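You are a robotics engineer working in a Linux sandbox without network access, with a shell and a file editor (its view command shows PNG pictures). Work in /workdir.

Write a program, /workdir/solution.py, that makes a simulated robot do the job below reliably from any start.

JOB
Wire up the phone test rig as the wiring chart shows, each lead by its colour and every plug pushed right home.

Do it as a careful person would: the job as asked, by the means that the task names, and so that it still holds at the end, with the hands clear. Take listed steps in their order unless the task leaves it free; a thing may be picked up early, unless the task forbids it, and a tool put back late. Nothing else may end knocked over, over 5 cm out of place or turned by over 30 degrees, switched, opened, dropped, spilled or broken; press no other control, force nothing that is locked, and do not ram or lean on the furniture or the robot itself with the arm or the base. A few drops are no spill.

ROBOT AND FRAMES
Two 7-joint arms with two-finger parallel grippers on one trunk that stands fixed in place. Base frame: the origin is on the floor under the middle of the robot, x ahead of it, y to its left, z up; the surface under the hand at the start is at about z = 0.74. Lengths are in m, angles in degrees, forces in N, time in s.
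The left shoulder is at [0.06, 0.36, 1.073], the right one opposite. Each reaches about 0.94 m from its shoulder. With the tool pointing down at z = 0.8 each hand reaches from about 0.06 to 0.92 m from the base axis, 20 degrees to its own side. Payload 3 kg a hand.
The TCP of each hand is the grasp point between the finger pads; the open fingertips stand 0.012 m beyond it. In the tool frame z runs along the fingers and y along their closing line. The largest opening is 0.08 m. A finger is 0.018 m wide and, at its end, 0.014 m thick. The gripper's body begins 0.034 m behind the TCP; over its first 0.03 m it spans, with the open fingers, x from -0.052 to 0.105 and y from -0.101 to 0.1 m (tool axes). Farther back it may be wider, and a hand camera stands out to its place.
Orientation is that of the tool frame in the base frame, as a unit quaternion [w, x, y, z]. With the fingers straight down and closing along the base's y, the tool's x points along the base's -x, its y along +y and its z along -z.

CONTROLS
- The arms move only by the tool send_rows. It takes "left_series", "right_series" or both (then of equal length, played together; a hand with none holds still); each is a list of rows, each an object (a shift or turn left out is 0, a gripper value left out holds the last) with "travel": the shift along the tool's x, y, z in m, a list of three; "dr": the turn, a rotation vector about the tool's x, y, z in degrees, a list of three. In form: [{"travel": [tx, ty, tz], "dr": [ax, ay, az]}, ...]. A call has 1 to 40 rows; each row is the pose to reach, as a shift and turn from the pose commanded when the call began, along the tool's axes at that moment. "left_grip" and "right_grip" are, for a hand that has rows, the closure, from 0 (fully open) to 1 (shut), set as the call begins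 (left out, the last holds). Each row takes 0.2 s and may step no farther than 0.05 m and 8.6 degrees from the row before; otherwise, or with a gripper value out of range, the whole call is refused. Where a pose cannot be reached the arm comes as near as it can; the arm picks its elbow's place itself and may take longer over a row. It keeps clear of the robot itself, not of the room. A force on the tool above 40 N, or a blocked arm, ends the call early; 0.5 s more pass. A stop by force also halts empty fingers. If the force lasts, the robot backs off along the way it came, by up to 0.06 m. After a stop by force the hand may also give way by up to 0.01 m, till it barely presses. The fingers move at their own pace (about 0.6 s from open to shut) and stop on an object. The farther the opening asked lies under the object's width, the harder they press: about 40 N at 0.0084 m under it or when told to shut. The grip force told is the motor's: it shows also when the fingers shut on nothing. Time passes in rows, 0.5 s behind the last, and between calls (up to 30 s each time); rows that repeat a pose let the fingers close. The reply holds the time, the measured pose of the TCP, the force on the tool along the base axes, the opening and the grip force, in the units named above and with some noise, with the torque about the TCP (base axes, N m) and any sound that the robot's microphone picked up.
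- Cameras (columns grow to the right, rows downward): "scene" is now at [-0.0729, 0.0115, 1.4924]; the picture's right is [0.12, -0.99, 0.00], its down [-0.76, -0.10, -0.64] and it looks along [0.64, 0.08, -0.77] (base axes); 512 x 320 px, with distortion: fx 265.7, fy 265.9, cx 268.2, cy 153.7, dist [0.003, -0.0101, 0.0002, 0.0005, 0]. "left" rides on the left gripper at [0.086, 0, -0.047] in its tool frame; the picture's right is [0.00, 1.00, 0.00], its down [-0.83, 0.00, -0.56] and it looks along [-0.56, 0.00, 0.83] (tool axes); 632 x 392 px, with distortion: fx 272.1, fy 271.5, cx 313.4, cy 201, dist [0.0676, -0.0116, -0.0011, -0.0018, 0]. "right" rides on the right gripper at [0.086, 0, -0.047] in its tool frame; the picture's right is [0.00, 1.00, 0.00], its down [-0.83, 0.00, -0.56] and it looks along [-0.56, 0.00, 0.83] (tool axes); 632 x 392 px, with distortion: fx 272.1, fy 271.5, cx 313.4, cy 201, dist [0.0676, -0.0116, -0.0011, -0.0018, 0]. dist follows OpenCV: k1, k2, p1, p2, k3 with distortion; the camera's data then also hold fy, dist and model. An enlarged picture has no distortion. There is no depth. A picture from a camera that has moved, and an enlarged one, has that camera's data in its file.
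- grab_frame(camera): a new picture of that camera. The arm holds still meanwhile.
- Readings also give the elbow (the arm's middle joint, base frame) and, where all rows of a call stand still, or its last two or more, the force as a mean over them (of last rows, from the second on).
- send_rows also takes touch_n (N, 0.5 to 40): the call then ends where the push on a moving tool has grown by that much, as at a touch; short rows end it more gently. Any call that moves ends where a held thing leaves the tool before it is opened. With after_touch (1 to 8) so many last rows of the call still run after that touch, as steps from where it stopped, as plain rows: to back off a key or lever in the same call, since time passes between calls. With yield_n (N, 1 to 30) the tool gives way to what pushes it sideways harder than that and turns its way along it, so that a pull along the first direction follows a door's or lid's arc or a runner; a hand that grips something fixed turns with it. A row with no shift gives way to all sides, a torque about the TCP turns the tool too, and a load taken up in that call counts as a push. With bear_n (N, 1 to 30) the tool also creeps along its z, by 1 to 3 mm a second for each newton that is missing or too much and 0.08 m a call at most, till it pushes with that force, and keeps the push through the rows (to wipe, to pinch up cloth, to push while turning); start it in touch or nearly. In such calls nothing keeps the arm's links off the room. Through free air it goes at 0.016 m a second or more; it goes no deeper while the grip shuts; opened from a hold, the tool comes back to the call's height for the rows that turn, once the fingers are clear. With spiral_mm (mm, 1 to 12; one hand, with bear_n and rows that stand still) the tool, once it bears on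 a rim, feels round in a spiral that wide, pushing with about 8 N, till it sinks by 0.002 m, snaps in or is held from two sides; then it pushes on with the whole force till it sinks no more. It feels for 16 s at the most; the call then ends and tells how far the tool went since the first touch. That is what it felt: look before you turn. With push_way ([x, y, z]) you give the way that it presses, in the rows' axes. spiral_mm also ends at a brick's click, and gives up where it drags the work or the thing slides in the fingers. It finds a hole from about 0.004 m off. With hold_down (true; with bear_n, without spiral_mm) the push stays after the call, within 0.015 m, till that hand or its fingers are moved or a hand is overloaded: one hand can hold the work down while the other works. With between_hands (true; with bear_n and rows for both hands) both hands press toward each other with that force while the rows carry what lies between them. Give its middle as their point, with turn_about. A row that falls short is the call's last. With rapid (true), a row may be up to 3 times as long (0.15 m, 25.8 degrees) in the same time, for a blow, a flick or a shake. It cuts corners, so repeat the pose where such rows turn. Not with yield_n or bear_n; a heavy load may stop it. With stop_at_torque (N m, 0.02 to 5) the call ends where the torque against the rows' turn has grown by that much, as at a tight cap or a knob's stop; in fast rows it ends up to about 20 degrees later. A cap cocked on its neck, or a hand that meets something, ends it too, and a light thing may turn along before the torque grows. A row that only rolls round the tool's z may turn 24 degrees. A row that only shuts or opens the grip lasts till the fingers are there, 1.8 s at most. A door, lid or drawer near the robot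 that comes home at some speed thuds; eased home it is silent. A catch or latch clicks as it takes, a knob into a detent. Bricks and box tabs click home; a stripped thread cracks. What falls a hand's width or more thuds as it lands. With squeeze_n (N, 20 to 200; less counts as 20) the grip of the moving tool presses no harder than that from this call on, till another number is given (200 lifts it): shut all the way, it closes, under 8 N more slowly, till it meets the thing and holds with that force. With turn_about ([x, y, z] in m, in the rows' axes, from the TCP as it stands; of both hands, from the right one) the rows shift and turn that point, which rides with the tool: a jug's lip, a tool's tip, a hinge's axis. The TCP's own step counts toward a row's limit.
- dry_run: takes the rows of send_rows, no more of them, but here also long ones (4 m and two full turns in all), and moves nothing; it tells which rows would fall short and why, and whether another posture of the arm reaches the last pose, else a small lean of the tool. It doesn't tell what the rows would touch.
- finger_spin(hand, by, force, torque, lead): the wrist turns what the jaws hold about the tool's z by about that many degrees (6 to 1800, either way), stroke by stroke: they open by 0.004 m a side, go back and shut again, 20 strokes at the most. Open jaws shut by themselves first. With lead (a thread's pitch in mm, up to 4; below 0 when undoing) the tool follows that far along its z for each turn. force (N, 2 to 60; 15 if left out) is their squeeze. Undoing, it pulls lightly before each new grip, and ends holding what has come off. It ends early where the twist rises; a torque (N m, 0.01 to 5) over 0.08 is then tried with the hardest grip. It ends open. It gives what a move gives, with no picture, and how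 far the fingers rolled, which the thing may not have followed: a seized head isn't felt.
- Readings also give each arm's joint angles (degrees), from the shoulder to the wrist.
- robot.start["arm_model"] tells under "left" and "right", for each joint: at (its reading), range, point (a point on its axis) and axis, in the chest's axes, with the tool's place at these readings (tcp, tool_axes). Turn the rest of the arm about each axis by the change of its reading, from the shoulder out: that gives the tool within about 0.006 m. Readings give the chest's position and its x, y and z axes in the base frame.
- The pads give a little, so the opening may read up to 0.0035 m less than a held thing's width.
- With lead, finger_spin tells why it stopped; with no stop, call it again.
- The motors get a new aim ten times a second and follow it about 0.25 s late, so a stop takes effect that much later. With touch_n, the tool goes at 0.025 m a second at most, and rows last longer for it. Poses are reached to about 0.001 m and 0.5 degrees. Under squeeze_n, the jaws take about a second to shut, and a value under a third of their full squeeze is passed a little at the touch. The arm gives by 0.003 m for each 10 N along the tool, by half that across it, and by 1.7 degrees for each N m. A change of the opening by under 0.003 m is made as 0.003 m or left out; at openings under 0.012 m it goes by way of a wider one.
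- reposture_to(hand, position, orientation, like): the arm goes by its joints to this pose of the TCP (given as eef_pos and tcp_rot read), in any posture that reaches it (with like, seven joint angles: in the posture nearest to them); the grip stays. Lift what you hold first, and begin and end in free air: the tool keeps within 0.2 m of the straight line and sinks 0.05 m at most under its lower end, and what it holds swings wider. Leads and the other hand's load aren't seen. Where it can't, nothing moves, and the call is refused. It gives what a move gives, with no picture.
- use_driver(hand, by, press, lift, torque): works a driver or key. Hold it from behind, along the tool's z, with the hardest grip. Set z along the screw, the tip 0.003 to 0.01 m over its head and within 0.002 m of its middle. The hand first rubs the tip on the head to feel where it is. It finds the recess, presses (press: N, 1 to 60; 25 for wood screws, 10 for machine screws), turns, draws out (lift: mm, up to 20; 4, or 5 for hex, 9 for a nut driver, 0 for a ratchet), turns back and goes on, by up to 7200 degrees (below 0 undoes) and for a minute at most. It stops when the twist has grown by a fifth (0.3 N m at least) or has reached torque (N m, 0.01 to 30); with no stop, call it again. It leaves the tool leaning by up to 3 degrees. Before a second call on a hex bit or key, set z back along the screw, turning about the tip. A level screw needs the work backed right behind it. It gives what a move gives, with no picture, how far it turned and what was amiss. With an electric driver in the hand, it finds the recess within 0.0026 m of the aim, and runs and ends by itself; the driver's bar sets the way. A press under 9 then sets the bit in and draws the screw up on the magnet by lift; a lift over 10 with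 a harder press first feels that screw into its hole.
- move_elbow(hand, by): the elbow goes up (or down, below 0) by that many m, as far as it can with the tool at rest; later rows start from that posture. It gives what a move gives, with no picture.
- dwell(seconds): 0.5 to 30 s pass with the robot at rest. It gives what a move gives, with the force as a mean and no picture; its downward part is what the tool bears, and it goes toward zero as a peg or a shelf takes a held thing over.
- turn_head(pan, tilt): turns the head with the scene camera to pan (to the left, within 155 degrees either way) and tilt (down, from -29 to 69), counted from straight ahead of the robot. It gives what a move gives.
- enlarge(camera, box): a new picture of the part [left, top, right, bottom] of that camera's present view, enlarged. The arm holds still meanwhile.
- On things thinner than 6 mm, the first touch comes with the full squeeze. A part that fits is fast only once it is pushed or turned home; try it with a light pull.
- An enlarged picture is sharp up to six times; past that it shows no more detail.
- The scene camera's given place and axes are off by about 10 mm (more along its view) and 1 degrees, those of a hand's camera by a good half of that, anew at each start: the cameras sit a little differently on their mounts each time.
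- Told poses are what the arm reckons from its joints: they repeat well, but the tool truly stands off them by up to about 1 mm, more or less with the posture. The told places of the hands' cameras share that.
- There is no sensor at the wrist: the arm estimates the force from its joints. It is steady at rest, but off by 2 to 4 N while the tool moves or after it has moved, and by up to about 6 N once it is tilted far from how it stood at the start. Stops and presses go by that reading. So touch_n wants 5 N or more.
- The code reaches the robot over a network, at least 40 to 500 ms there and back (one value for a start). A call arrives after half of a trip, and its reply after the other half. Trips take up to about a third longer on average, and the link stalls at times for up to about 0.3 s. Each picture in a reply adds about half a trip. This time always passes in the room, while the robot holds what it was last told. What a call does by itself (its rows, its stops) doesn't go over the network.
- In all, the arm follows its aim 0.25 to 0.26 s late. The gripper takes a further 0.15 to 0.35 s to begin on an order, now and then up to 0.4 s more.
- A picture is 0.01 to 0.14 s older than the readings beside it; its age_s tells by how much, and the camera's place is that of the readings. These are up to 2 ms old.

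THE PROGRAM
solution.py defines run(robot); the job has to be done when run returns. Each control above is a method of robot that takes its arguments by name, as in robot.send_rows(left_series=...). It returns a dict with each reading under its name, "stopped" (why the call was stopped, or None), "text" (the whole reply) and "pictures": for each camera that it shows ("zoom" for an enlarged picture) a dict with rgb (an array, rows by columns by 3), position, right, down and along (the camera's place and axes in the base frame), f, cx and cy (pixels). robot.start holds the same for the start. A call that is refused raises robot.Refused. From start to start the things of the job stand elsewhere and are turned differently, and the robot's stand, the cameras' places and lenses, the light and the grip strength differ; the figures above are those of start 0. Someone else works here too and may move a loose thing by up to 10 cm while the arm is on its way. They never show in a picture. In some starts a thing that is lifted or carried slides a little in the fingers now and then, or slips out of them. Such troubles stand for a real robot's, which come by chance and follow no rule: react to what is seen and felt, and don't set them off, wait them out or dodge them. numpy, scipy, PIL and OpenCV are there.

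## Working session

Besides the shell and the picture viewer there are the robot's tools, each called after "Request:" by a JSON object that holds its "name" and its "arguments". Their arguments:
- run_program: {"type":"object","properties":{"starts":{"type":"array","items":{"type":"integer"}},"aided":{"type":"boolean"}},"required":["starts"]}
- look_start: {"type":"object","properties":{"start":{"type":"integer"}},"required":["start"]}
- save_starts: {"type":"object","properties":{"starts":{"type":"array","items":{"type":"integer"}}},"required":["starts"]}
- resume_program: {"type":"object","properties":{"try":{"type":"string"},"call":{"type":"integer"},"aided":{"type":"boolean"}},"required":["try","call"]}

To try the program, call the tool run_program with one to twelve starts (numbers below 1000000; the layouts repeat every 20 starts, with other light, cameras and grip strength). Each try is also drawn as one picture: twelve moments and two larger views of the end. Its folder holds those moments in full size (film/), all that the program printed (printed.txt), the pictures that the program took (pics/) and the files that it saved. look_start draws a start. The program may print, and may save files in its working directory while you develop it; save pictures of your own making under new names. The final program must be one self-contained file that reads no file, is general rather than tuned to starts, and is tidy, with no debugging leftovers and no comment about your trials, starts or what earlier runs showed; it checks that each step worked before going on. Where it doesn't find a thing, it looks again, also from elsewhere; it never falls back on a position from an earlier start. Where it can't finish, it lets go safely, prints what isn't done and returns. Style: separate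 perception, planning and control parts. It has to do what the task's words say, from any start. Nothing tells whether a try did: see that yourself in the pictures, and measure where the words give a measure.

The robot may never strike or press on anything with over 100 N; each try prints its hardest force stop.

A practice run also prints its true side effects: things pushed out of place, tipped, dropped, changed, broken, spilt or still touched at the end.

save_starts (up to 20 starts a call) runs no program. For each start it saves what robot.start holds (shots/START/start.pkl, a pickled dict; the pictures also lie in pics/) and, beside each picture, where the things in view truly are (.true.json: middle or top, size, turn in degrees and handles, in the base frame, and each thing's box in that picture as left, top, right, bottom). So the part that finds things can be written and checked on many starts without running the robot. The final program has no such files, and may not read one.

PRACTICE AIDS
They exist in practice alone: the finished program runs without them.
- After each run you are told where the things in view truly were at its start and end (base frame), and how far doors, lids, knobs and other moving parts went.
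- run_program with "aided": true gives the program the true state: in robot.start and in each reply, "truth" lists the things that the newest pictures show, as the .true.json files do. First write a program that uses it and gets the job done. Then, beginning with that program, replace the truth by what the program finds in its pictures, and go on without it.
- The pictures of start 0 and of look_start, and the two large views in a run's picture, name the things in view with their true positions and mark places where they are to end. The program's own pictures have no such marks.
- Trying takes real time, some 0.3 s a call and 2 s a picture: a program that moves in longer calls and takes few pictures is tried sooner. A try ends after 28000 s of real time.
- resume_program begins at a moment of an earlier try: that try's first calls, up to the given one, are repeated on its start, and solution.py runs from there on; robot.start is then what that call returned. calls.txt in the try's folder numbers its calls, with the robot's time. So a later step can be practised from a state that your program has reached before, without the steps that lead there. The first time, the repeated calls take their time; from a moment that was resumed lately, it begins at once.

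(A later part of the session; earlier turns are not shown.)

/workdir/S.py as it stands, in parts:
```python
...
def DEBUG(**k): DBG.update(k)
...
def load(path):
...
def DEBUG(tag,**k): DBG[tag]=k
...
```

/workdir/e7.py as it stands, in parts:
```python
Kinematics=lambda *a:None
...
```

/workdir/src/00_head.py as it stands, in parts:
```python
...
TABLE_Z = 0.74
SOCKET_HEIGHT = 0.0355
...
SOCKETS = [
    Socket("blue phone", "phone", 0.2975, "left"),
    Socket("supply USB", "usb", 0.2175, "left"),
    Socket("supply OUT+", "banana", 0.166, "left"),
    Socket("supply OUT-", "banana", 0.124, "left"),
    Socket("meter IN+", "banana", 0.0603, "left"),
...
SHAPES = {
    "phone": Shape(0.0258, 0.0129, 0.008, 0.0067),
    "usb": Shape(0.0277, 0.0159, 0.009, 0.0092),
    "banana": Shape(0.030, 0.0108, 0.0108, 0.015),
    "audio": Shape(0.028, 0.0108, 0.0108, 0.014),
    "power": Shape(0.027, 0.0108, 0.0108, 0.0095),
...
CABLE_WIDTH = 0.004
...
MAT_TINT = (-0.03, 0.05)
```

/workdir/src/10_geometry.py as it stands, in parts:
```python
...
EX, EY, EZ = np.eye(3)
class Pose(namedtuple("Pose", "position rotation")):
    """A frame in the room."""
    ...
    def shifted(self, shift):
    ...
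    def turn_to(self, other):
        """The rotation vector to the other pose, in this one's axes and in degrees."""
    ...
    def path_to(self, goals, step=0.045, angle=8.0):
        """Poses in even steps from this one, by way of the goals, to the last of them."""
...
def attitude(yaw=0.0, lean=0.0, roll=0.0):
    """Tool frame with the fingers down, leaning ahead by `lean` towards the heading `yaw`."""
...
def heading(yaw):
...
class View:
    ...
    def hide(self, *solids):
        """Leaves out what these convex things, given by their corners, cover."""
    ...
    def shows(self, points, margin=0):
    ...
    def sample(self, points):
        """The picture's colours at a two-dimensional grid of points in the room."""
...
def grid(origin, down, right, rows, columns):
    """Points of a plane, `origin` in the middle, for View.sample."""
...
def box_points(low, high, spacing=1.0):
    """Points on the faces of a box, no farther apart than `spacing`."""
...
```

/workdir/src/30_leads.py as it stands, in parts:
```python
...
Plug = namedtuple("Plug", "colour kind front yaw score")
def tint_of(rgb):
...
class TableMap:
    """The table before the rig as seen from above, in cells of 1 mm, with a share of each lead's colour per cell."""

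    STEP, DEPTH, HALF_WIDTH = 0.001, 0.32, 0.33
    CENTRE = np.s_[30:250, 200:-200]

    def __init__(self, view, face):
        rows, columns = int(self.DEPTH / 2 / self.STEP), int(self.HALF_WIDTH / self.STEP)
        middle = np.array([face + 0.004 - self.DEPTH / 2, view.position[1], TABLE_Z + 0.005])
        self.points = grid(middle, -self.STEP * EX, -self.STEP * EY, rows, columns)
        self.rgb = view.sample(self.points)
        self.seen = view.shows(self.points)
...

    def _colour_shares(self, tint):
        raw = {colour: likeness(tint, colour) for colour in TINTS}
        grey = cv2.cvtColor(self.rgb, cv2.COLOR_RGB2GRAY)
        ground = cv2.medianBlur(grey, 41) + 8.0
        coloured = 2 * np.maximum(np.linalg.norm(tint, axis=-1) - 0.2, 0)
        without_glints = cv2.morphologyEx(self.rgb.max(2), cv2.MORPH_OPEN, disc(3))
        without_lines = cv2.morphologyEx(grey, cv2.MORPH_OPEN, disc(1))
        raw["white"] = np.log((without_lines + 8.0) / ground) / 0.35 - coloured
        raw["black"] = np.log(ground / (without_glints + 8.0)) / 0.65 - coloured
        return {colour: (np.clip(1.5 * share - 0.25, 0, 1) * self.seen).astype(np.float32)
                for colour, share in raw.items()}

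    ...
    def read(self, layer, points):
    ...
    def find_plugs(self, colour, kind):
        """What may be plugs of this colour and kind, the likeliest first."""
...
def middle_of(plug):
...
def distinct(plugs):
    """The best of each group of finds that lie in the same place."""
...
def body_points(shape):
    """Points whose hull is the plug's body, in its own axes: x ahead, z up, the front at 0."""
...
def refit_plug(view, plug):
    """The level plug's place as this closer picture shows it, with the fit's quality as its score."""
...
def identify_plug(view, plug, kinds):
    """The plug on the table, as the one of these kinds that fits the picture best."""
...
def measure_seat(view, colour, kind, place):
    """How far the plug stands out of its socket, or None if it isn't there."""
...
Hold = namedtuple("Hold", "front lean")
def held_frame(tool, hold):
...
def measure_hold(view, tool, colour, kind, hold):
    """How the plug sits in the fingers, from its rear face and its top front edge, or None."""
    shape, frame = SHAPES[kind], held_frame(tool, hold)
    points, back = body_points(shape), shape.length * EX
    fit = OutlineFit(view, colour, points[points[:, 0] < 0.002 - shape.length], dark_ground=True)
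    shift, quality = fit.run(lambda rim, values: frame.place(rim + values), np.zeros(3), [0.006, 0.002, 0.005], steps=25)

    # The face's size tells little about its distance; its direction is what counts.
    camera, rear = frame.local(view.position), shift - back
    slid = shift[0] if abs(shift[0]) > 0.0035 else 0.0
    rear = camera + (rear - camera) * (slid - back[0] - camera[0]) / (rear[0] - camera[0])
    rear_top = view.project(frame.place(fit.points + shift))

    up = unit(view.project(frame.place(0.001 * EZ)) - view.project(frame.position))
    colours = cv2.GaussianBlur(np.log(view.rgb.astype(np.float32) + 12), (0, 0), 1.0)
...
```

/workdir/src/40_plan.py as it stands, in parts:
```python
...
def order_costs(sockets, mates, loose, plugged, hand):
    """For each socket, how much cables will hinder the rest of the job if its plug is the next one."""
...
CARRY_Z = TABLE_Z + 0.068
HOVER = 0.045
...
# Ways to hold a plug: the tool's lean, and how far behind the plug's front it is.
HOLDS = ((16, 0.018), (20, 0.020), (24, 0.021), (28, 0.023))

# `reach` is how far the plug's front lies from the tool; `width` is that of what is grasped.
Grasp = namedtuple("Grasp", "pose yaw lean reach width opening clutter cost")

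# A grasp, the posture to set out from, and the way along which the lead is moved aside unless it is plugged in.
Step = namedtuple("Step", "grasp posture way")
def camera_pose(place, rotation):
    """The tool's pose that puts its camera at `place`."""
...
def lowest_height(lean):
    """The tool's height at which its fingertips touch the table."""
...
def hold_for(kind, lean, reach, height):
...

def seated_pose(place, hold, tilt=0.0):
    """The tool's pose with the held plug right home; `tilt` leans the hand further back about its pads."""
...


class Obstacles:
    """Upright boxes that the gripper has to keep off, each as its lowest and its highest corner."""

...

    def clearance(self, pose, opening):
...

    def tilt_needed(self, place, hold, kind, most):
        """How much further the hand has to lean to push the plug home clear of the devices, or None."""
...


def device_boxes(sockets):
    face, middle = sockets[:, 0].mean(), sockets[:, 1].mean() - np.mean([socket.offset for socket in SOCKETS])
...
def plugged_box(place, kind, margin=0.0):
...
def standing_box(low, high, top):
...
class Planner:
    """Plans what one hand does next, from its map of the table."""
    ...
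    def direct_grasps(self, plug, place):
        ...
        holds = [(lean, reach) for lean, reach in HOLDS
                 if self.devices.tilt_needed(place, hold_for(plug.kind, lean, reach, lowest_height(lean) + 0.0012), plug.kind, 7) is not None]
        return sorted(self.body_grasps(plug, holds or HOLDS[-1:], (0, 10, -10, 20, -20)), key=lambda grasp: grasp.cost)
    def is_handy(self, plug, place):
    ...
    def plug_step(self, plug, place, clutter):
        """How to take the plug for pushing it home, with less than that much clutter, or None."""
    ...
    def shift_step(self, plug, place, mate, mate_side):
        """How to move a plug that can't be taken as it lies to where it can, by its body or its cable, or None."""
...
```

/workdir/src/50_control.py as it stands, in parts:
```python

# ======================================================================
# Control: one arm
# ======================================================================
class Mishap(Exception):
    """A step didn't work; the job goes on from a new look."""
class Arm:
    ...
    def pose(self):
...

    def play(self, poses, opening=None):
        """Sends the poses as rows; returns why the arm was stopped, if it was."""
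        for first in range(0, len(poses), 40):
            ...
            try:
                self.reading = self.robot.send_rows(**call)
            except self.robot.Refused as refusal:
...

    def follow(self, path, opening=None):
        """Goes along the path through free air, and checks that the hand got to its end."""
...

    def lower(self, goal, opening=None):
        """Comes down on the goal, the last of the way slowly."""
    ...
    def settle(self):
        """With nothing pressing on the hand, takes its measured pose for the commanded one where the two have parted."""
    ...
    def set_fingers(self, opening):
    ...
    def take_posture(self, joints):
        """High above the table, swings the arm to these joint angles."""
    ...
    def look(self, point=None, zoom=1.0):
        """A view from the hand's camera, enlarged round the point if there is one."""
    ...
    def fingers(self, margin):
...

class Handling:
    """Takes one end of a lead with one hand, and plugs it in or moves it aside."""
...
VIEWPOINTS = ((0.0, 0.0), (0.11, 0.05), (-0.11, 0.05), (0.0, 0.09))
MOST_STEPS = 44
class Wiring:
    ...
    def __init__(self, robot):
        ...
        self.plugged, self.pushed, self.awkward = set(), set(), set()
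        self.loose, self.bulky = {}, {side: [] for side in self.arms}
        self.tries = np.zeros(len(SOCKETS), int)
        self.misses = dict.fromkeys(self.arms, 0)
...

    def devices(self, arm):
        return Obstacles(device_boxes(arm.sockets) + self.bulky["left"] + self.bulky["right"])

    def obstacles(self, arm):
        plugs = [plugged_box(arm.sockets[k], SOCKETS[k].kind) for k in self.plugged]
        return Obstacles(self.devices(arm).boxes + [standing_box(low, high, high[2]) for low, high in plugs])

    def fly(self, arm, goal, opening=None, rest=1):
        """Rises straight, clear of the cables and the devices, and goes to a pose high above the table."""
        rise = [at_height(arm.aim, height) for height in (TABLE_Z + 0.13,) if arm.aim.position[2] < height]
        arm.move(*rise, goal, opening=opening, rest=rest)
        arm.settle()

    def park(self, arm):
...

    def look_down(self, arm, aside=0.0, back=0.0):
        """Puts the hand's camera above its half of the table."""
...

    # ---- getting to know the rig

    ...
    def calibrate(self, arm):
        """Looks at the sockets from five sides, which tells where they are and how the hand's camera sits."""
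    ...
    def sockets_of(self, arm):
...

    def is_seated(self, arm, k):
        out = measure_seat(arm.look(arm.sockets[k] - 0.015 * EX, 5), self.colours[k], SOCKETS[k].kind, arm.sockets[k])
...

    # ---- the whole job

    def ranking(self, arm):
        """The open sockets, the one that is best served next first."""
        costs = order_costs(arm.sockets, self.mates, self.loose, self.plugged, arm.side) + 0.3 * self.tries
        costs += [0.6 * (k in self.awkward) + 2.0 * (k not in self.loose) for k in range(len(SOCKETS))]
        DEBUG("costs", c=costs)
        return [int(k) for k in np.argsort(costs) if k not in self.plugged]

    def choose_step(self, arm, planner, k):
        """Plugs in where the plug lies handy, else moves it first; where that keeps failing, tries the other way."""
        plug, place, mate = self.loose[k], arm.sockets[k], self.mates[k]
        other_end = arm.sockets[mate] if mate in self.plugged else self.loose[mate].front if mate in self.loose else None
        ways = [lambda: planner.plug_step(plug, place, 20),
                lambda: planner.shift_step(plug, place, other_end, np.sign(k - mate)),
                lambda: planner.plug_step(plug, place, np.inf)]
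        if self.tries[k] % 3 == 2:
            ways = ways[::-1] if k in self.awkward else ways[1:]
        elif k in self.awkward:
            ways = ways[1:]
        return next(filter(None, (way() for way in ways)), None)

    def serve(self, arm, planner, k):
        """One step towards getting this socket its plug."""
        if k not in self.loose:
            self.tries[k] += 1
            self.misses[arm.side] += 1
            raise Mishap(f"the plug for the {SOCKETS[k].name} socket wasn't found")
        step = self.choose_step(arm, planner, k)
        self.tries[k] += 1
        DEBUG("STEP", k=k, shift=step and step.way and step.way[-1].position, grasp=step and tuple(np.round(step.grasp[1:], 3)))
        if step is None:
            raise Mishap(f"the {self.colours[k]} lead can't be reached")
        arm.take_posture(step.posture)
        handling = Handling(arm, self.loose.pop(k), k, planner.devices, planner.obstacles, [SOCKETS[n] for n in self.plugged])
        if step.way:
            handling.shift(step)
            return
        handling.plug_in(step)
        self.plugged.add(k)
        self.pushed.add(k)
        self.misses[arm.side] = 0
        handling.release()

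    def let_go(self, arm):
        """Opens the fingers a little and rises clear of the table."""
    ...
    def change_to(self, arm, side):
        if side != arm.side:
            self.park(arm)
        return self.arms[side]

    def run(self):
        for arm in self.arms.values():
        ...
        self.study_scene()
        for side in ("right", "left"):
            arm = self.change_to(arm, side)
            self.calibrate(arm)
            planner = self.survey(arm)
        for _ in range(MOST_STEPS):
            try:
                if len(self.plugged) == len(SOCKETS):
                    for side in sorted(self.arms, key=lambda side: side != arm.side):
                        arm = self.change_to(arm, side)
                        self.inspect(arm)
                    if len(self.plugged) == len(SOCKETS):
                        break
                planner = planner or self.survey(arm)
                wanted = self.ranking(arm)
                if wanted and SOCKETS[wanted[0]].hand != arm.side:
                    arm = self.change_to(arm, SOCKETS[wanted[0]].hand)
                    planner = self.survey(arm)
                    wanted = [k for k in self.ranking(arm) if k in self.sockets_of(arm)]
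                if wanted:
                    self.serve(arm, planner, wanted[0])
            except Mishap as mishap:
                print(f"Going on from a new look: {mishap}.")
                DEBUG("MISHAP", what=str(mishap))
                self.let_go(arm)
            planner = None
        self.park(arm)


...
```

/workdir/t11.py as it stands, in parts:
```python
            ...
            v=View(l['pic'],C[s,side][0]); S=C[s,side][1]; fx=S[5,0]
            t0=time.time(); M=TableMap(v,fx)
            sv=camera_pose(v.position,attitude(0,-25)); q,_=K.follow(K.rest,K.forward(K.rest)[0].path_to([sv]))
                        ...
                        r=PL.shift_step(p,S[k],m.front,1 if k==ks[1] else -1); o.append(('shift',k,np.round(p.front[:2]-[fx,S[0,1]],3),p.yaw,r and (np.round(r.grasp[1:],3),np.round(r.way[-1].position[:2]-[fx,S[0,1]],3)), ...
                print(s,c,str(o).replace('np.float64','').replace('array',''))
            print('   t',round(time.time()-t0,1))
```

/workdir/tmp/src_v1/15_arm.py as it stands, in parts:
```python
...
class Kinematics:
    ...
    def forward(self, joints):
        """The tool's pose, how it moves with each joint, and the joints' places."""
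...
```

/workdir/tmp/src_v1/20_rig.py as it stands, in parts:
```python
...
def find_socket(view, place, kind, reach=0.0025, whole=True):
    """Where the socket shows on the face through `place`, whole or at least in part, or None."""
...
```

View /workdir/tmp/a.png

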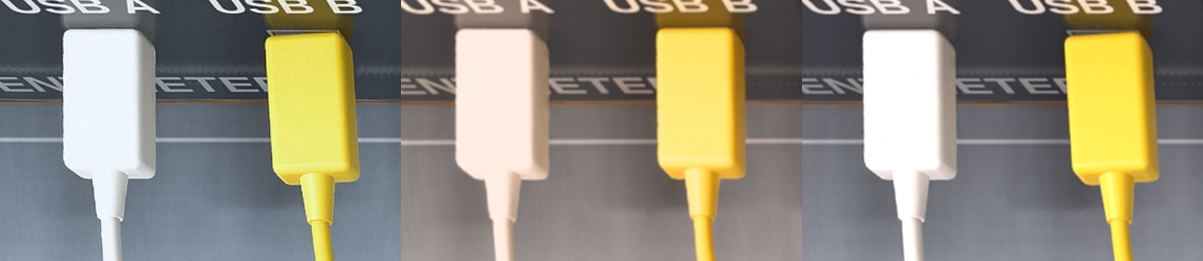

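```bash
cd /workdir && cat > ed.py <<'E'
def sub(path,old,new,count=1):
    s=open(path).read()
    assert old in s,(path,old[:60])
    open(path,'w').write(s.replace(old,new,count))
def between(path,a,b,new):
    s=open(path).read(); i=s.index(a); j=s.index(b,i) if b else len(s)
    open(path,'w').write(s[:i]+new+s[j:])
E
python3 - <<'E'
from ed import *
L='src/30_leads.py'; P='src/40_plan.py'; C='src/50_control.py'
between(L,'    STEP, DEPTH, HALF_WIDTH','    def _colour_shares','''    STEP, DEPTH, HALF_WIDTH = 0.001, 0.34, 0.33

    def __init__(self, view, meter, closeups=()):
        rows, columns = int(self.DEPTH / 2 / self.STEP), int(self.HALF_WIDTH / self.STEP)
        middle = np.array([meter[0] + 0.004 - self.DEPTH / 2, view.position[1], TABLE_Z + 0.005])
        self.points = grid(middle, -self.STEP * EX, -self.STEP * EY, rows, columns)
        self.rgb, self.seen = view.sample(self.points), view.shows(self.points)
        for closeup in closeups:
            shown = closeup.shows(self.points, 2) & self.seen
            if shown.any():
                sharp = closeup.sample(self.points)[shown] + 1.0
                self.rgb[shown] = np.clip(sharp * np.median(self.rgb[shown] / sharp, 0), 0, 255)
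        before, beside = meter[0] - self.points[..., 0], abs(self.points[..., 1] - meter[1])
        mat = self.seen & (before > 0.03) & (before < 0.25) & (beside < 0.28)
        tint = tint_of(self.rgb)
        tint -= np.median(tint[mat], 0) - np.float32(MAT_TINT)
        self.bulky = self._dark_patches(tint, mat, (before > 0.008) & (before < 0.265) & (beside > 0.36))
        self.shares = self._colour_shares(tint)

    def _dark_patches(self, tint, mat, beside_rig):
        """Boxes on the table round the large black things that stand beside the rig."""
        bright = self.rgb.max(2)
        plain = np.linalg.norm(cv2.blur(tint, (5, 5)), axis=-1) < 0.17
        dark = (bright < 0.52 * np.median(bright[mat])) & plain & self.seen & beside_rig
        labels, _ = ndimage.label(cv2.morphologyEx(dark.astype(np.uint8), cv2.MORPH_OPEN, np.ones((19, 19))))
        patches = [self.points[window][labels[window] == n] for n, window in enumerate(ndimage.find_objects(labels), 1)]
        return [(patch.min(0), patch.max(0)) for patch in patches if len(patch) > 1000]

''')
sub(L,"    slid = shift[0] if abs(shift[0]) > 0.0035 else 0.0\n","    slid = shift[0] - np.clip(shift[0] / 2, -0.0015, 0.0015)\n")

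between(P,'def seated_pose','class Obstacles','''def seated_pose(place, hold):
    """The tool's pose with the held plug right home."""
    rotation = attitude(0, hold.lean)
    return Pose(place - rotation @ hold.front, rotation)


''')
between(P,'    def tilt_needed','def device_boxes','''    def lets_push(self, place, hold, kind, short=0.0):
        """Whether the hand stays clear of the rig with the held plug home, or that much short of it."""
        place = np.array([self.low[0, 0] - short, place[1], TABLE_Z + SOCKET_HEIGHT])
        return self.clearance(seated_pose(place, hold), SHAPES[kind].width) > (0.0015 if short else 0.0024)

    def second_hold(self, place, kind):
        """How to grip a plug that already sticks in its socket."""
        holds = [Hold(attitude(0, lean).T @ [reach, 0, -0.0085], lean) for lean, reach in SECOND_HOLDS]
        return next((hold for hold in holds if self.lets_push(place + 0.001 * EX, hold, kind)), holds[-1])


''')
sub(P,"HOLDS = ((16, 0.018), (20, 0.020), (24, 0.021), (28, 0.023))\n","""HOLDS = ((16, 0.018), (20, 0.020), (24, 0.021), (28, 0.023))
SECOND_HOLDS = ((18, 0.018), (28, 0.021), (35, 0.0225))

# A plug meets its socket's catch about this far from home.
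CATCH = 0.0047
""")
sub(P,"lets_push(place + 0.001 * EX, hold","lets_push(place, hold")
sub(P,"""                 if self.devices.tilt_needed(place, hold_for(plug.kind, lean, reach, lowest_height(lean) + 0.0012), plug.kind, 7) is not None]""",
"""                 if self.devices.lets_push(place, hold_for(plug.kind, lean, reach, lowest_height(lean) + 0.0012), plug.kind)]""")

# ---- control
sub(C,'''    def play(self, poses, opening=None):
        """Sends the poses as rows; returns why the arm was stopped, if it was."""''','''    def play(self, poses, opening=None, **options):
        """Sends the poses as rows; returns why the arm was stopped, if it was."""''')
sub(C,"self.robot.send_rows(**call)","self.robot.send_rows(**call, **options)")
between(C,'    def follow(self, path','    def lower','''    def follow(self, path, opening=None, **options):
        """Goes along the path through free air, and checks that the hand got to its end."""
        stopped = self.play(path, opening, **options)
        off = np.linalg.norm(self.pose.position - path[-1].position)
        if stopped or off > 0.012 or np.linalg.norm(self.pose.turn_to(path[-1])) > 4:
            raise Mishap(f"the {self.side} hand fell short ({stopped or 'out of reach'})")

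    def move(self, *goals, opening=None, step=0.045, rest=1):
        self.follow(self.aim.path_to(goals, step) + rest * [goals[-1]], opening)

    def carry(self, *goals):
        """Moves slowly, and stops where a cable holds the hand back."""
        self.follow(self.aim.path_to(goals, 0.02, 6.0) + [goals[-1]], touch_n=12)

''')
between(C,'class Handling','# ======================================================================\n# Control: the job','''# Where to feel for the socket's mouth, to the left of and above the aim.
PROBES = 0.001 * np.array([[0, 0, 0], [0, 0, 1.4], [0, 0, -1.4], [0, 1.2, 0], [0, -1.2, 0], [0, 0, 2.8]])


class Handling:
    """Takes one end of a lead with one hand, and plugs it in or moves it aside."""

    def __init__(self, arm, k, colour, devices, obstacles, neighbours):
        self.arm, self.socket, self.place, self.colour = arm, SOCKETS[k], arm.sockets[k], colour
        self.kind, self.shape = self.socket.kind, SHAPES[self.socket.kind]
        self.devices, self.obstacles = devices, obstacles
        room = min([abs(other.offset - self.socket.offset) - SHAPES[other.kind].width / 2 for other in neighbours] + [1.0])
        self.loose_fit = float(np.clip(2 * (room - 0.015), self.shape.width + 0.0025, self.shape.width + 0.007))
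        self.idle_force = arm.force

    def route(self, goal, lowest=0.0, opening=0.0):
        return self.obstacles.route(self.arm.aim, goal, max(self.arm.opening, opening), lowest)

    def hover_over(self, pose, opening):
        self.arm.move(*self.route(pose.shifted(HOVER * EZ), pose.position[2] + 2 * HOVER, opening), opening=opening)
        self.arm.settle()

    def take(self, plug, grasp):
        """Grasps the lead, if it still lies there. Returns the grasp as it was made."""
        arm = self.arm
        self.hover_over(grasp.pose, grasp.opening)
        if grasp.width > CABLE_WIDTH:
            seen = refit_plug(arm.look(middle_of(plug), 3), plug)
            shift, ahead = middle_of(seen) - middle_of(plug), heading(plug.yaw)
            DEBUG("hover", d=shift * 1000, yaw=seen.yaw - plug.yaw, q=seen.score)
            if seen.score < 0.35 or abs(shift @ heading(plug.yaw + 90)) > 0.005:
                raise Mishap(f"the {self.colour} plug is no longer where it was")
            if seen.score > 0.5:
                grasp = grasp._replace(pose=grasp.pose.shifted(shift - 0.7 * (shift @ ahead) * ahead))
        arm.lower(grasp.pose, grasp.opening)
        arm.set_fingers(0.0)
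        miss = arm.pose.position - grasp.pose.position
        DEBUG("gripped", gap=arm.opening, force=arm.force, err=miss * 1000)
        least, most = (grasp.width - 0.0028, grasp.width + 0.0005) if grasp.width > CABLE_WIDTH else (0.0005, 0.012)
        if not least < arm.opening < most:
            arm.set_fingers(grasp.opening)
            raise Mishap(f"the fingers didn't close on the {self.colour} lead alone")
        return grasp._replace(pose=grasp.pose.shifted(miss), reach=grasp.reach - miss @ heading(grasp.yaw))

    def holds_plug(self):
        return self.arm.opening > self.shape.width - 0.0035

    def check_held(self):
        if not self.holds_plug():
            raise Mishap(f"the {self.colour} plug slipped out of the fingers")

    def lay_down(self, grasp):
        """Puts the lead back where it was taken."""
        self.arm.carry(*self.route(grasp.pose.shifted(0.025 * EZ), self.arm.aim.position[2]), grasp.pose.shifted(0.003 * EZ))
        self.arm.set_fingers(grasp.opening)

    def shift(self, plug, step):
        """Moves the lead aside along the step's way."""
        grasp = self.take(plug, step.grasp)
        try:
            self.arm.carry(*step.way)
        except Mishap:
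            self.lay_down(grasp)
            raise
        self.arm.set_fingers(grasp.opening)

    def sight(self, hold, lowest):
        """Holds the plug a little under the socket's line, where one picture shows both. Returns both as seen."""
        arm, below = self.arm, 0.008 if hold.lean > 22 else 0.005
        arm.carry(*self.route(seated_pose(self.place, hold).shifted([-self.shape.tip - 0.018, 0, -below]), lowest))
        arm.settle()
        self.check_held()
        view = arm.look(held_frame(arm.pose, hold).place([-0.012, 0, 0.001]), 3.5)
        hold = measure_hold(view, arm.pose, self.colour, self.kind, hold)
        if hold is None or not self.devices.lets_push(self.place, hold, self.kind, CATCH):
            raise Mishap(f"the {self.colour} plug sits badly in the fingers")
        view.hide(*arm.fingers(0.0008), held_frame(arm.pose, hold).place(body_points(self.shape) * [1, 1.1, 1.1]))
        place = find_socket(view, self.place, self.kind, 0.003, whole=False)
        return self.place if place is None else place, hold

    def snapped(self):
        return "snap" in str(self.arm.reading.get("heard"))

    def probe(self, seat):
        """Feeds the tip forward till it is held up. Returns how far from home that was."""
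        arm, tip = self.arm, self.shape.tip
        arm.move(seat.shifted(-(tip + 0.003) * EX), step=0.005)
        self.check_held()
        arm.aim, self.idle_force = arm.pose, arm.force
        for short in np.r_[np.arange(tip - 0.004, 0.003, -0.003), 0.0015]:
            stopped = arm.play(arm.aim.path_to([seat.shifted(-short * EX)], 0.0015))
            out, push = seat.position[0] - arm.pose.position[0], self.idle_force[0] - arm.force[0]
            DEBUG("probe", at=(arm.pose.position - seat.position) * 1000, push=push, heard=arm.reading.get("heard"))
            if self.snapped() or stopped or (push > 7 and out > (tip + CATCH) / 2):
                break
        return 0.0 if self.snapped() else out

    def enter(self, seat, probes):
        """Gets the tip into the socket's mouth. Returns the seated pose for the line that led there, or None."""
        arm, tip, outs = self.arm, self.shape.tip, []
        arm.move(seat.shifted(-(tip + 0.008) * EX), step=0.006, rest=0)
        for offset in probes:
            outs.append(self.probe(seat.shifted(offset)))
            if outs[-1] < (tip + CATCH) / 2:
                return seat.shifted(offset)
            arm.move(seat.shifted(offset - (tip + 0.003) * EX), step=0.004, rest=0)
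        if min(outs) < np.median(outs) - 0.0012:
            seat = seat.shifted(probes[np.argmin(outs)])
            self.probe(seat)
            return seat
        return None

    def push(self, seat, most):
        """Pushes ever harder, up to that force, and keeps the hand on the socket's line. Returns whether the plug snapped in."""
        arm = self.arm
        for _ in range(10):
            miss, force = arm.pose.position - seat.position, arm.force - self.idle_force
            if -force[0] > most or miss[0] > 0.0025:
                break
            ahead = np.clip((most + 3 + force[0]) / 3000, 0.001, 0.0027)
            aside = np.clip(0.00015 * force[1:] - 0.6 * miss[1:] + [0, 0.1 * ahead], -0.0012, 0.0012)
            stopped = arm.play(arm.aim.path_to([arm.aim.shifted([ahead, *aside])], 0.0015))
            DEBUG("push", at=(arm.pose.position - seat.position) * 1000, push=self.idle_force[0] - arm.force[0], f=arm.force - self.idle_force, heard=arm.reading.get("heard"))
            if stopped or self.snapped():
                return self.snapped()
        return False

    def loosen(self):
        """Stops pushing and opens the fingers, no wider than the plug's neighbours allow."""
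        self.arm.play([self.arm.pose.shifted(0.001 * EX)])
        self.arm.set_fingers(self.loose_fit)

    def press_home(self, place, out):
        """With a new grip, which lets the plug right itself in its socket, pushes it home."""
        arm, seat = self.arm, seated_pose(place, self.devices.second_hold(place, self.kind))
        arm.move(seat.shifted(-out * EX), step=0.006, rest=2)
        self.idle_force = arm.force
        arm.set_fingers(0.0)
        DEBUG("regrip", gap=arm.opening)
        self.check_held()
        home = self.push(seat, 30)
        self.loosen()
        return home

    def plug_in(self, plug, step):
        """Takes the plug and pushes it into its socket. Returns whether it snapped in; the fingers are open then."""
        grasp = self.take(plug, step.grasp)
        hold = hold_for(self.kind, grasp.lean, grasp.reach, grasp.pose.position[2])
        try:
            self.arm.carry(self.arm.aim.shifted(0.012 * EZ - 0.008 * heading(grasp.yaw)))
            for lowest, probes in ((CARRY_Z, PROBES[:1]), (0.0, PROBES)):
                place, hold = self.sight(hold, lowest)
                seat = self.enter(seated_pose(place, hold), probes)
                if seat:
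                    break
            else:
                raise Mishap(f"the {self.colour} plug didn't find the {self.socket.name} socket")
        except Mishap:
            if self.holds_plug():
                self.lay_down(grasp)
            raise
        home = self.snapped() or (self.devices.lets_push(place, hold, self.kind) and self.push(seat, 23))
        self.loosen()
        return home or self.press_home(place, CATCH) or self.press_home(place, CATCH / 2)

    def press_again(self, out):
        """Pushes home a plug that stands out of its socket by that much."""
        self.hover_over(seated_pose(self.place - out * EX, self.devices.second_hold(self.place, self.kind)), self.loose_fit)
        return self.press_home(self.place, out)

    def rise(self):
        self.arm.move(self.arm.aim.shifted([-0.002, 0, 0.012]), self.arm.aim.shifted([-0.004, 0, 0.03]), step=0.012, rest=0)


''')
between(C,'        self.loose, self.bulky =','        self.tries','''        self.loose, self.protruding, self.bulky = {}, {}, {side: [] for side in self.arms}
''')
between(C,'    def devices(self, arm)','    def fly','''    def devices(self, arm):
        return Obstacles(device_boxes(arm.sockets))

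    def obstacles(self, arm, but=None):
        plugs = [plugged_box(arm.sockets[k], SOCKETS[k].kind) for k in self.in_sockets() - {but}]
        return Obstacles(device_boxes(arm.sockets) + self.bulky["left"] + self.bulky["right"]
                         + [standing_box(low, high, high[2]) for low, high in plugs])

    def in_sockets(self):
        return self.plugged | set(self.protruding)

''')
between(C,'    def look_down','    # ---- getting','''    def look_down(self, arm, point=None):
        """Puts the hand's camera above the point, or above its half of the table."""
        if point is None:
            aside, back = VIEWPOINTS[self.misses[arm.side] % len(VIEWPOINTS)]
            point = self.meter + [-0.13 - back, (0.196 if arm.side == "left" else -0.149) + aside, 0]
        place = np.array([min(point[0], self.meter[0] - 0.08), point[1], TABLE_Z + 0.33])
        self.fly(arm, camera_pose(place, attitude(0, -25)), rest=2)

''')
between(C,'    def is_seated','    # ---- the whole job','''    def table_view(self, arm):
        plugs = [box_points(*plugged_box(arm.sockets[k], SOCKETS[k].kind, 0.002)) for k in self.in_sockets()]
        return arm.look().hide(*arm.fingers(0.002), *plugs)

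    def planner(self, arm, table):
        return Planner(table, self.devices(arm), self.obstacles(arm), arm.posture_for, {self.colours[k] for k in self.in_sockets()})

    def check_seats(self, arm, sockets):
        """Looks which of these sockets have their plugs home, and in which they only stick."""
        for k in sockets:
            out = measure_seat(arm.look(arm.sockets[k] - 0.015 * EX, 5), self.colours[k], SOCKETS[k].kind, arm.sockets[k])
            self.plugged.discard(k)
            self.protruding.pop(k, None)
            if out is not None and out < 0.0013:
                self.plugged.add(k)
            elif out is not None:
                self.protruding[k] = out

    def find_ends(self, arm, table, sockets, closeups):
        """The loose plugs for these sockets of one lead, each made sure of in an enlarged picture."""
        colour, kinds, plugs = self.colours[sockets[0]], sorted({SOCKETS[k].kind for k in sockets}), []
        for guess in distinct([plug for kind in kinds for plug in table.find_plugs(colour, kind)])[:len(sockets) + 2]:
            closeups.append(arm.look(middle_of(guess), 4))
            plug = identify_plug(closeups[-1], guess, kinds)
            DEBUG("plug", colour=colour, kind=plug.kind, at=plug.front[:2], yaw=plug.yaw, q=plug.score, coarse=guess.score)
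            if plug.score > 0.55:
                plugs = distinct(plugs + [plug])
            if len(plugs) == len(sockets):
                break
        if len(kinds) == 2:
            return {k: plug for plug in plugs[::-1] for k in sockets if SOCKETS[k].kind == plug.kind}
        if len(plugs) == len(sockets):
            return dict(zip(sockets, sorted(plugs, key=lambda plug: -plug.front[1])))
        return {min(sockets, key=lambda k: abs(arm.sockets[k, 1] - plug.front[1])): plug for plug in plugs}

    def survey(self, arm):
        """Looks for the plugs of this hand's open sockets, and whether they lie handy."""
        self.look_down(arm)
        self.check_seats(arm, [k for k in self.sockets_of(arm) if k in self.pushed - self.plugged])
        view, closeups = self.table_view(arm), []
        table = TableMap(view, self.meter)
        if self.misses[arm.side] % len(VIEWPOINTS) == 0:
            self.bulky[arm.side] = [standing_box(low, high + 0.1 * EX, TABLE_Z + 0.08) for low, high in table.bulky]
        wanted = [k for k in self.sockets_of(arm) if k not in self.in_sockets()]
        self.loose = {k: plug for k, plug in self.loose.items() if k not in self.sockets_of(arm)}
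        for colour in dict.fromkeys(self.colours[k] for k in wanted):
            self.loose.update(self.find_ends(arm, table, [k for k in wanted if self.colours[k] == colour], closeups))
        planner = self.planner(arm, TableMap(view, self.meter, closeups))
        self.awkward -= set(self.sockets_of(arm))
        self.awkward |= {k for k in wanted if k in self.loose and not planner.is_handy(self.loose[k], arm.sockets[k])}
        DEBUG("survey", side=arm.side, loose=sorted(self.loose), awkward=self.awkward, bulky=[np.round([low[0] - self.meter[0], low[1], high[1]], 3) for low, high in self.bulky[arm.side]])

    def look_closely(self, arm, plug):
        """From straight above, where hanging cables show in their true places: the plug, and a planner for it."""
        self.look_down(arm, middle_of(plug))
        closeup = arm.look(middle_of(plug) - 0.025 * heading(plug.yaw), 2.6)
        seen = refit_plug(closeup, plug)
        DEBUG("close", d=(seen.front - plug.front) * 1000, yaw=seen.yaw - plug.yaw, q=seen.score)
        if seen.score < 0.5:
            raise Mishap(f"the {plug.colour} plug is no longer where it was")
        return seen, self.planner(arm, TableMap(self.table_view(arm), self.meter, [closeup]))

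''')
between(C,'    def ranking','    def let_go','''    def ranking(self, arm):
        """The open sockets, the one that is best served next first."""
        costs = order_costs(arm.sockets, self.mates, self.loose, self.plugged, arm.side) + 0.3 * np.maximum(self.tries - 2, 0)
        costs += [-1.0 if k in self.protruding else 0.6 * (k in self.awkward) + 2.0 * (k not in self.loose) for k in range(len(SOCKETS))]
        DEBUG("costs", c=costs)
        return [int(k) for k in np.argsort(costs) if k not in self.plugged]

    def choose_step(self, arm, planner, plug, k):
        """Plugs in where the plug lies handy, else moves it first; where that keeps failing, tries the other way."""
        place, mate = arm.sockets[k], self.mates[k]
        other_end = arm.sockets[mate] if mate in self.in_sockets() else self.loose[mate].front if mate in self.loose else None
        handy, stuck = planner.is_handy(plug, place), self.tries[k] % 3 == 0
        step = planner.plug_step(plug, place, 20 if handy else np.inf) if handy != stuck else None
        return step or planner.shift_step(plug, place, other_end, np.sign(k - mate)) or planner.plug_step(plug, place, np.inf)

    def serve(self, arm, k):
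        """One step towards getting this socket its plug."""
        self.tries[k] += 1
        handling = Handling(arm, k, self.colours[k], self.devices(arm), self.obstacles(arm, k), [SOCKETS[n] for n in self.in_sockets() - {k}])
        if k in self.protruding:
            DEBUG("STEP", k=k, shift=None, again=1)
            home = handling.press_again(self.protruding.pop(k))
        elif k in self.loose:
            plug, planner = self.look_closely(arm, self.loose.pop(k))
            step = self.choose_step(arm, planner, plug, k)
            DEBUG("STEP", k=k, shift=step and step.way and step.way[-1].position, grasp=step and tuple(np.round(step.grasp[1:], 3)))
            if step is None:
                raise Mishap(f"the {self.colours[k]} lead can't be reached")
            arm.take_posture(step.posture)
            if step.way:
                handling.shift(plug, step)
                return
            self.pushed.add(k)
            home = handling.plug_in(plug, step)
        else:
            self.misses[arm.side] += 1
            raise Mishap(f"the plug for the {SOCKETS[k].name} socket wasn't found")
        if home:
            self.plugged.add(k)
            self.misses[arm.side] = 0
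        handling.rise()

''')
between(C,'        for side in ("right", "left"):\n            arm = self.change_to','        self.park(arm)\n\n\ndef run','''        for side in ("right", "left"):
            arm = self.change_to(arm, side)
            self.calibrate(arm)
            self.survey(arm)
        for count in range(MOST_STEPS):
            try:
                if len(self.plugged) == len(SOCKETS):
                    for side in sorted(self.arms, key=lambda side: side != arm.side):
                        arm = self.change_to(arm, side)
                        self.look_down(arm)
                        self.check_seats(arm, self.sockets_of(arm))
                    if len(self.plugged) == len(SOCKETS):
                        break
                if count:
                    self.survey(arm)
                wanted = self.ranking(arm)
                if wanted and SOCKETS[wanted[0]].hand != arm.side:
                    arm = self.change_to(arm, SOCKETS[wanted[0]].hand)
                    self.survey(arm)
                    wanted = [k for k in self.ranking(arm) if k in self.sockets_of(arm)]
                if wanted:
                    self.serve(arm, wanted[0])
            except Mishap as mishap:
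                print(f"Going on from a new look: {mishap}.")
                DEBUG("MISHAP", what=str(mishap))
                self.let_go(arm)
''')
E
sed -i 's/TableMap(v,fx)/TableMap(v,S.mean(0)-np.mean([q.offset for q in SOCKETS])*EY)/' t11.py; ./mk.sh && python3 t11.py | head -12 | cut -c1-200; cat > t22.py <<'E'
from S import *
st=pickle.load(open('shots/0/start.pkl','rb')); LAY=pickle.load(open('tmp/lay.pkl','rb'))
worst=[]
for n,(S,P) in LAY.items():
    dev=Obstacles(device_boxes(S))
    if n==0:
        for k in (0,1,2,10): print(k,dev.second_hold(S[k],SOCKETS[k].kind).lean,round(1000*dev.clearance(seated_pose(np.r_[S[k,:2],.7755],dev.second_hold(S[k],SOCKETS[k].kind)),0.011),1),[(l,dev.lets_push(S[k],hold_for(SOCKETS[k].kind,l,r,lowest_height(l)+0.0012),SOCKETS[k].kind),dev.lets_push(S[k],hold_for(SOCKETS[k].kind,l,r,lowest_height(l)+0.0012),SOCKETS[k].kind,CATCH)) for l,r in HOLDS])
    for p in P:
        p=Plug(*p); side='left' if p.colour in('blue','red','black') else 'right'; K=Kinematics(st,side)
        sv=camera_pose(np.array([min(p.front[0],S[0,0]-0.08),p.front[1],1.07]),attitude(0,-25))
        worst.append((int(K.follow(K.rest,K.forward(K.rest)[0].path_to([sv]))[1]),n,p.colour))
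print(sorted(worst)[:8])
E
python3 t22.py | sed 's/np.True_/T/g;s/np.False_/F/g;s/np.float64//g'
```

```text
1623 solution.py
0 blue [None, ('shift', 0, ([-0.012,  0.026]), -36.0, (([-10.   ,  12.   ,   0.133,   0.004,   0.019,   0.   ,  77.6  ]), ([-0.213,  0.071])), 0.2), (1, 24, 0, 0, 31)]
0 red [(2, 24, 0, 0, 35), (4, 16, 0, 0, 50)]
0 black [(3, 24, 0, 0, 34), (5, 16, 0, 0, 41)]
   t 1.4
0 white [(6, 16, 10, 2, 52), (8, 16, 0, 0, 47)]
0 yellow [(7, 16, 0, 3, 22), (11, 28, 0, 8, 14)]
0 green [(9, 16, 0, 0, 40), (10, 28, 0, 0, 31)]
   t 2.1
3 blue [(0, 16, -20, 0, 36), (1, 24, 0, 0, 23)]
3 red [(2, 28, 20, 0, 18), (4, 20, 0, 0, 34)]
3 black [(3, 24, 0, 0, 24), None, ('shift', 5, ([-0.094, -0.16 ]), -30.0, (([-24.75 ,   0.   ,   0.103,   0.004,   0.013,   0.   ,  46.   ]), ([-0.198, -0.25 ])), 0.3)]
   t 2.0
0 18 6.0 [(16, T, T), (20, T, T), (24, T, T), (28, T, T)]
1 28 4.3 [(16, F, F), (20, F, T), (24, T, T), (28, T, T)]
2 28 4.3 [(16, F, F), (20, F, F), (24, T, T), (28, T, T)]
10 35 5.5 [(16, F, F), (20, F, F), (24, F, F), (28, F, T)]
[(-106, 1, 'white'), (-5, 0, 'red'), (-2, 15, 'red'), (-1, 1, 'white'), (4, 18, 'red'), (6, 0, 'white'), (8, 0, 'red'), (8, 1, 'green')]
```

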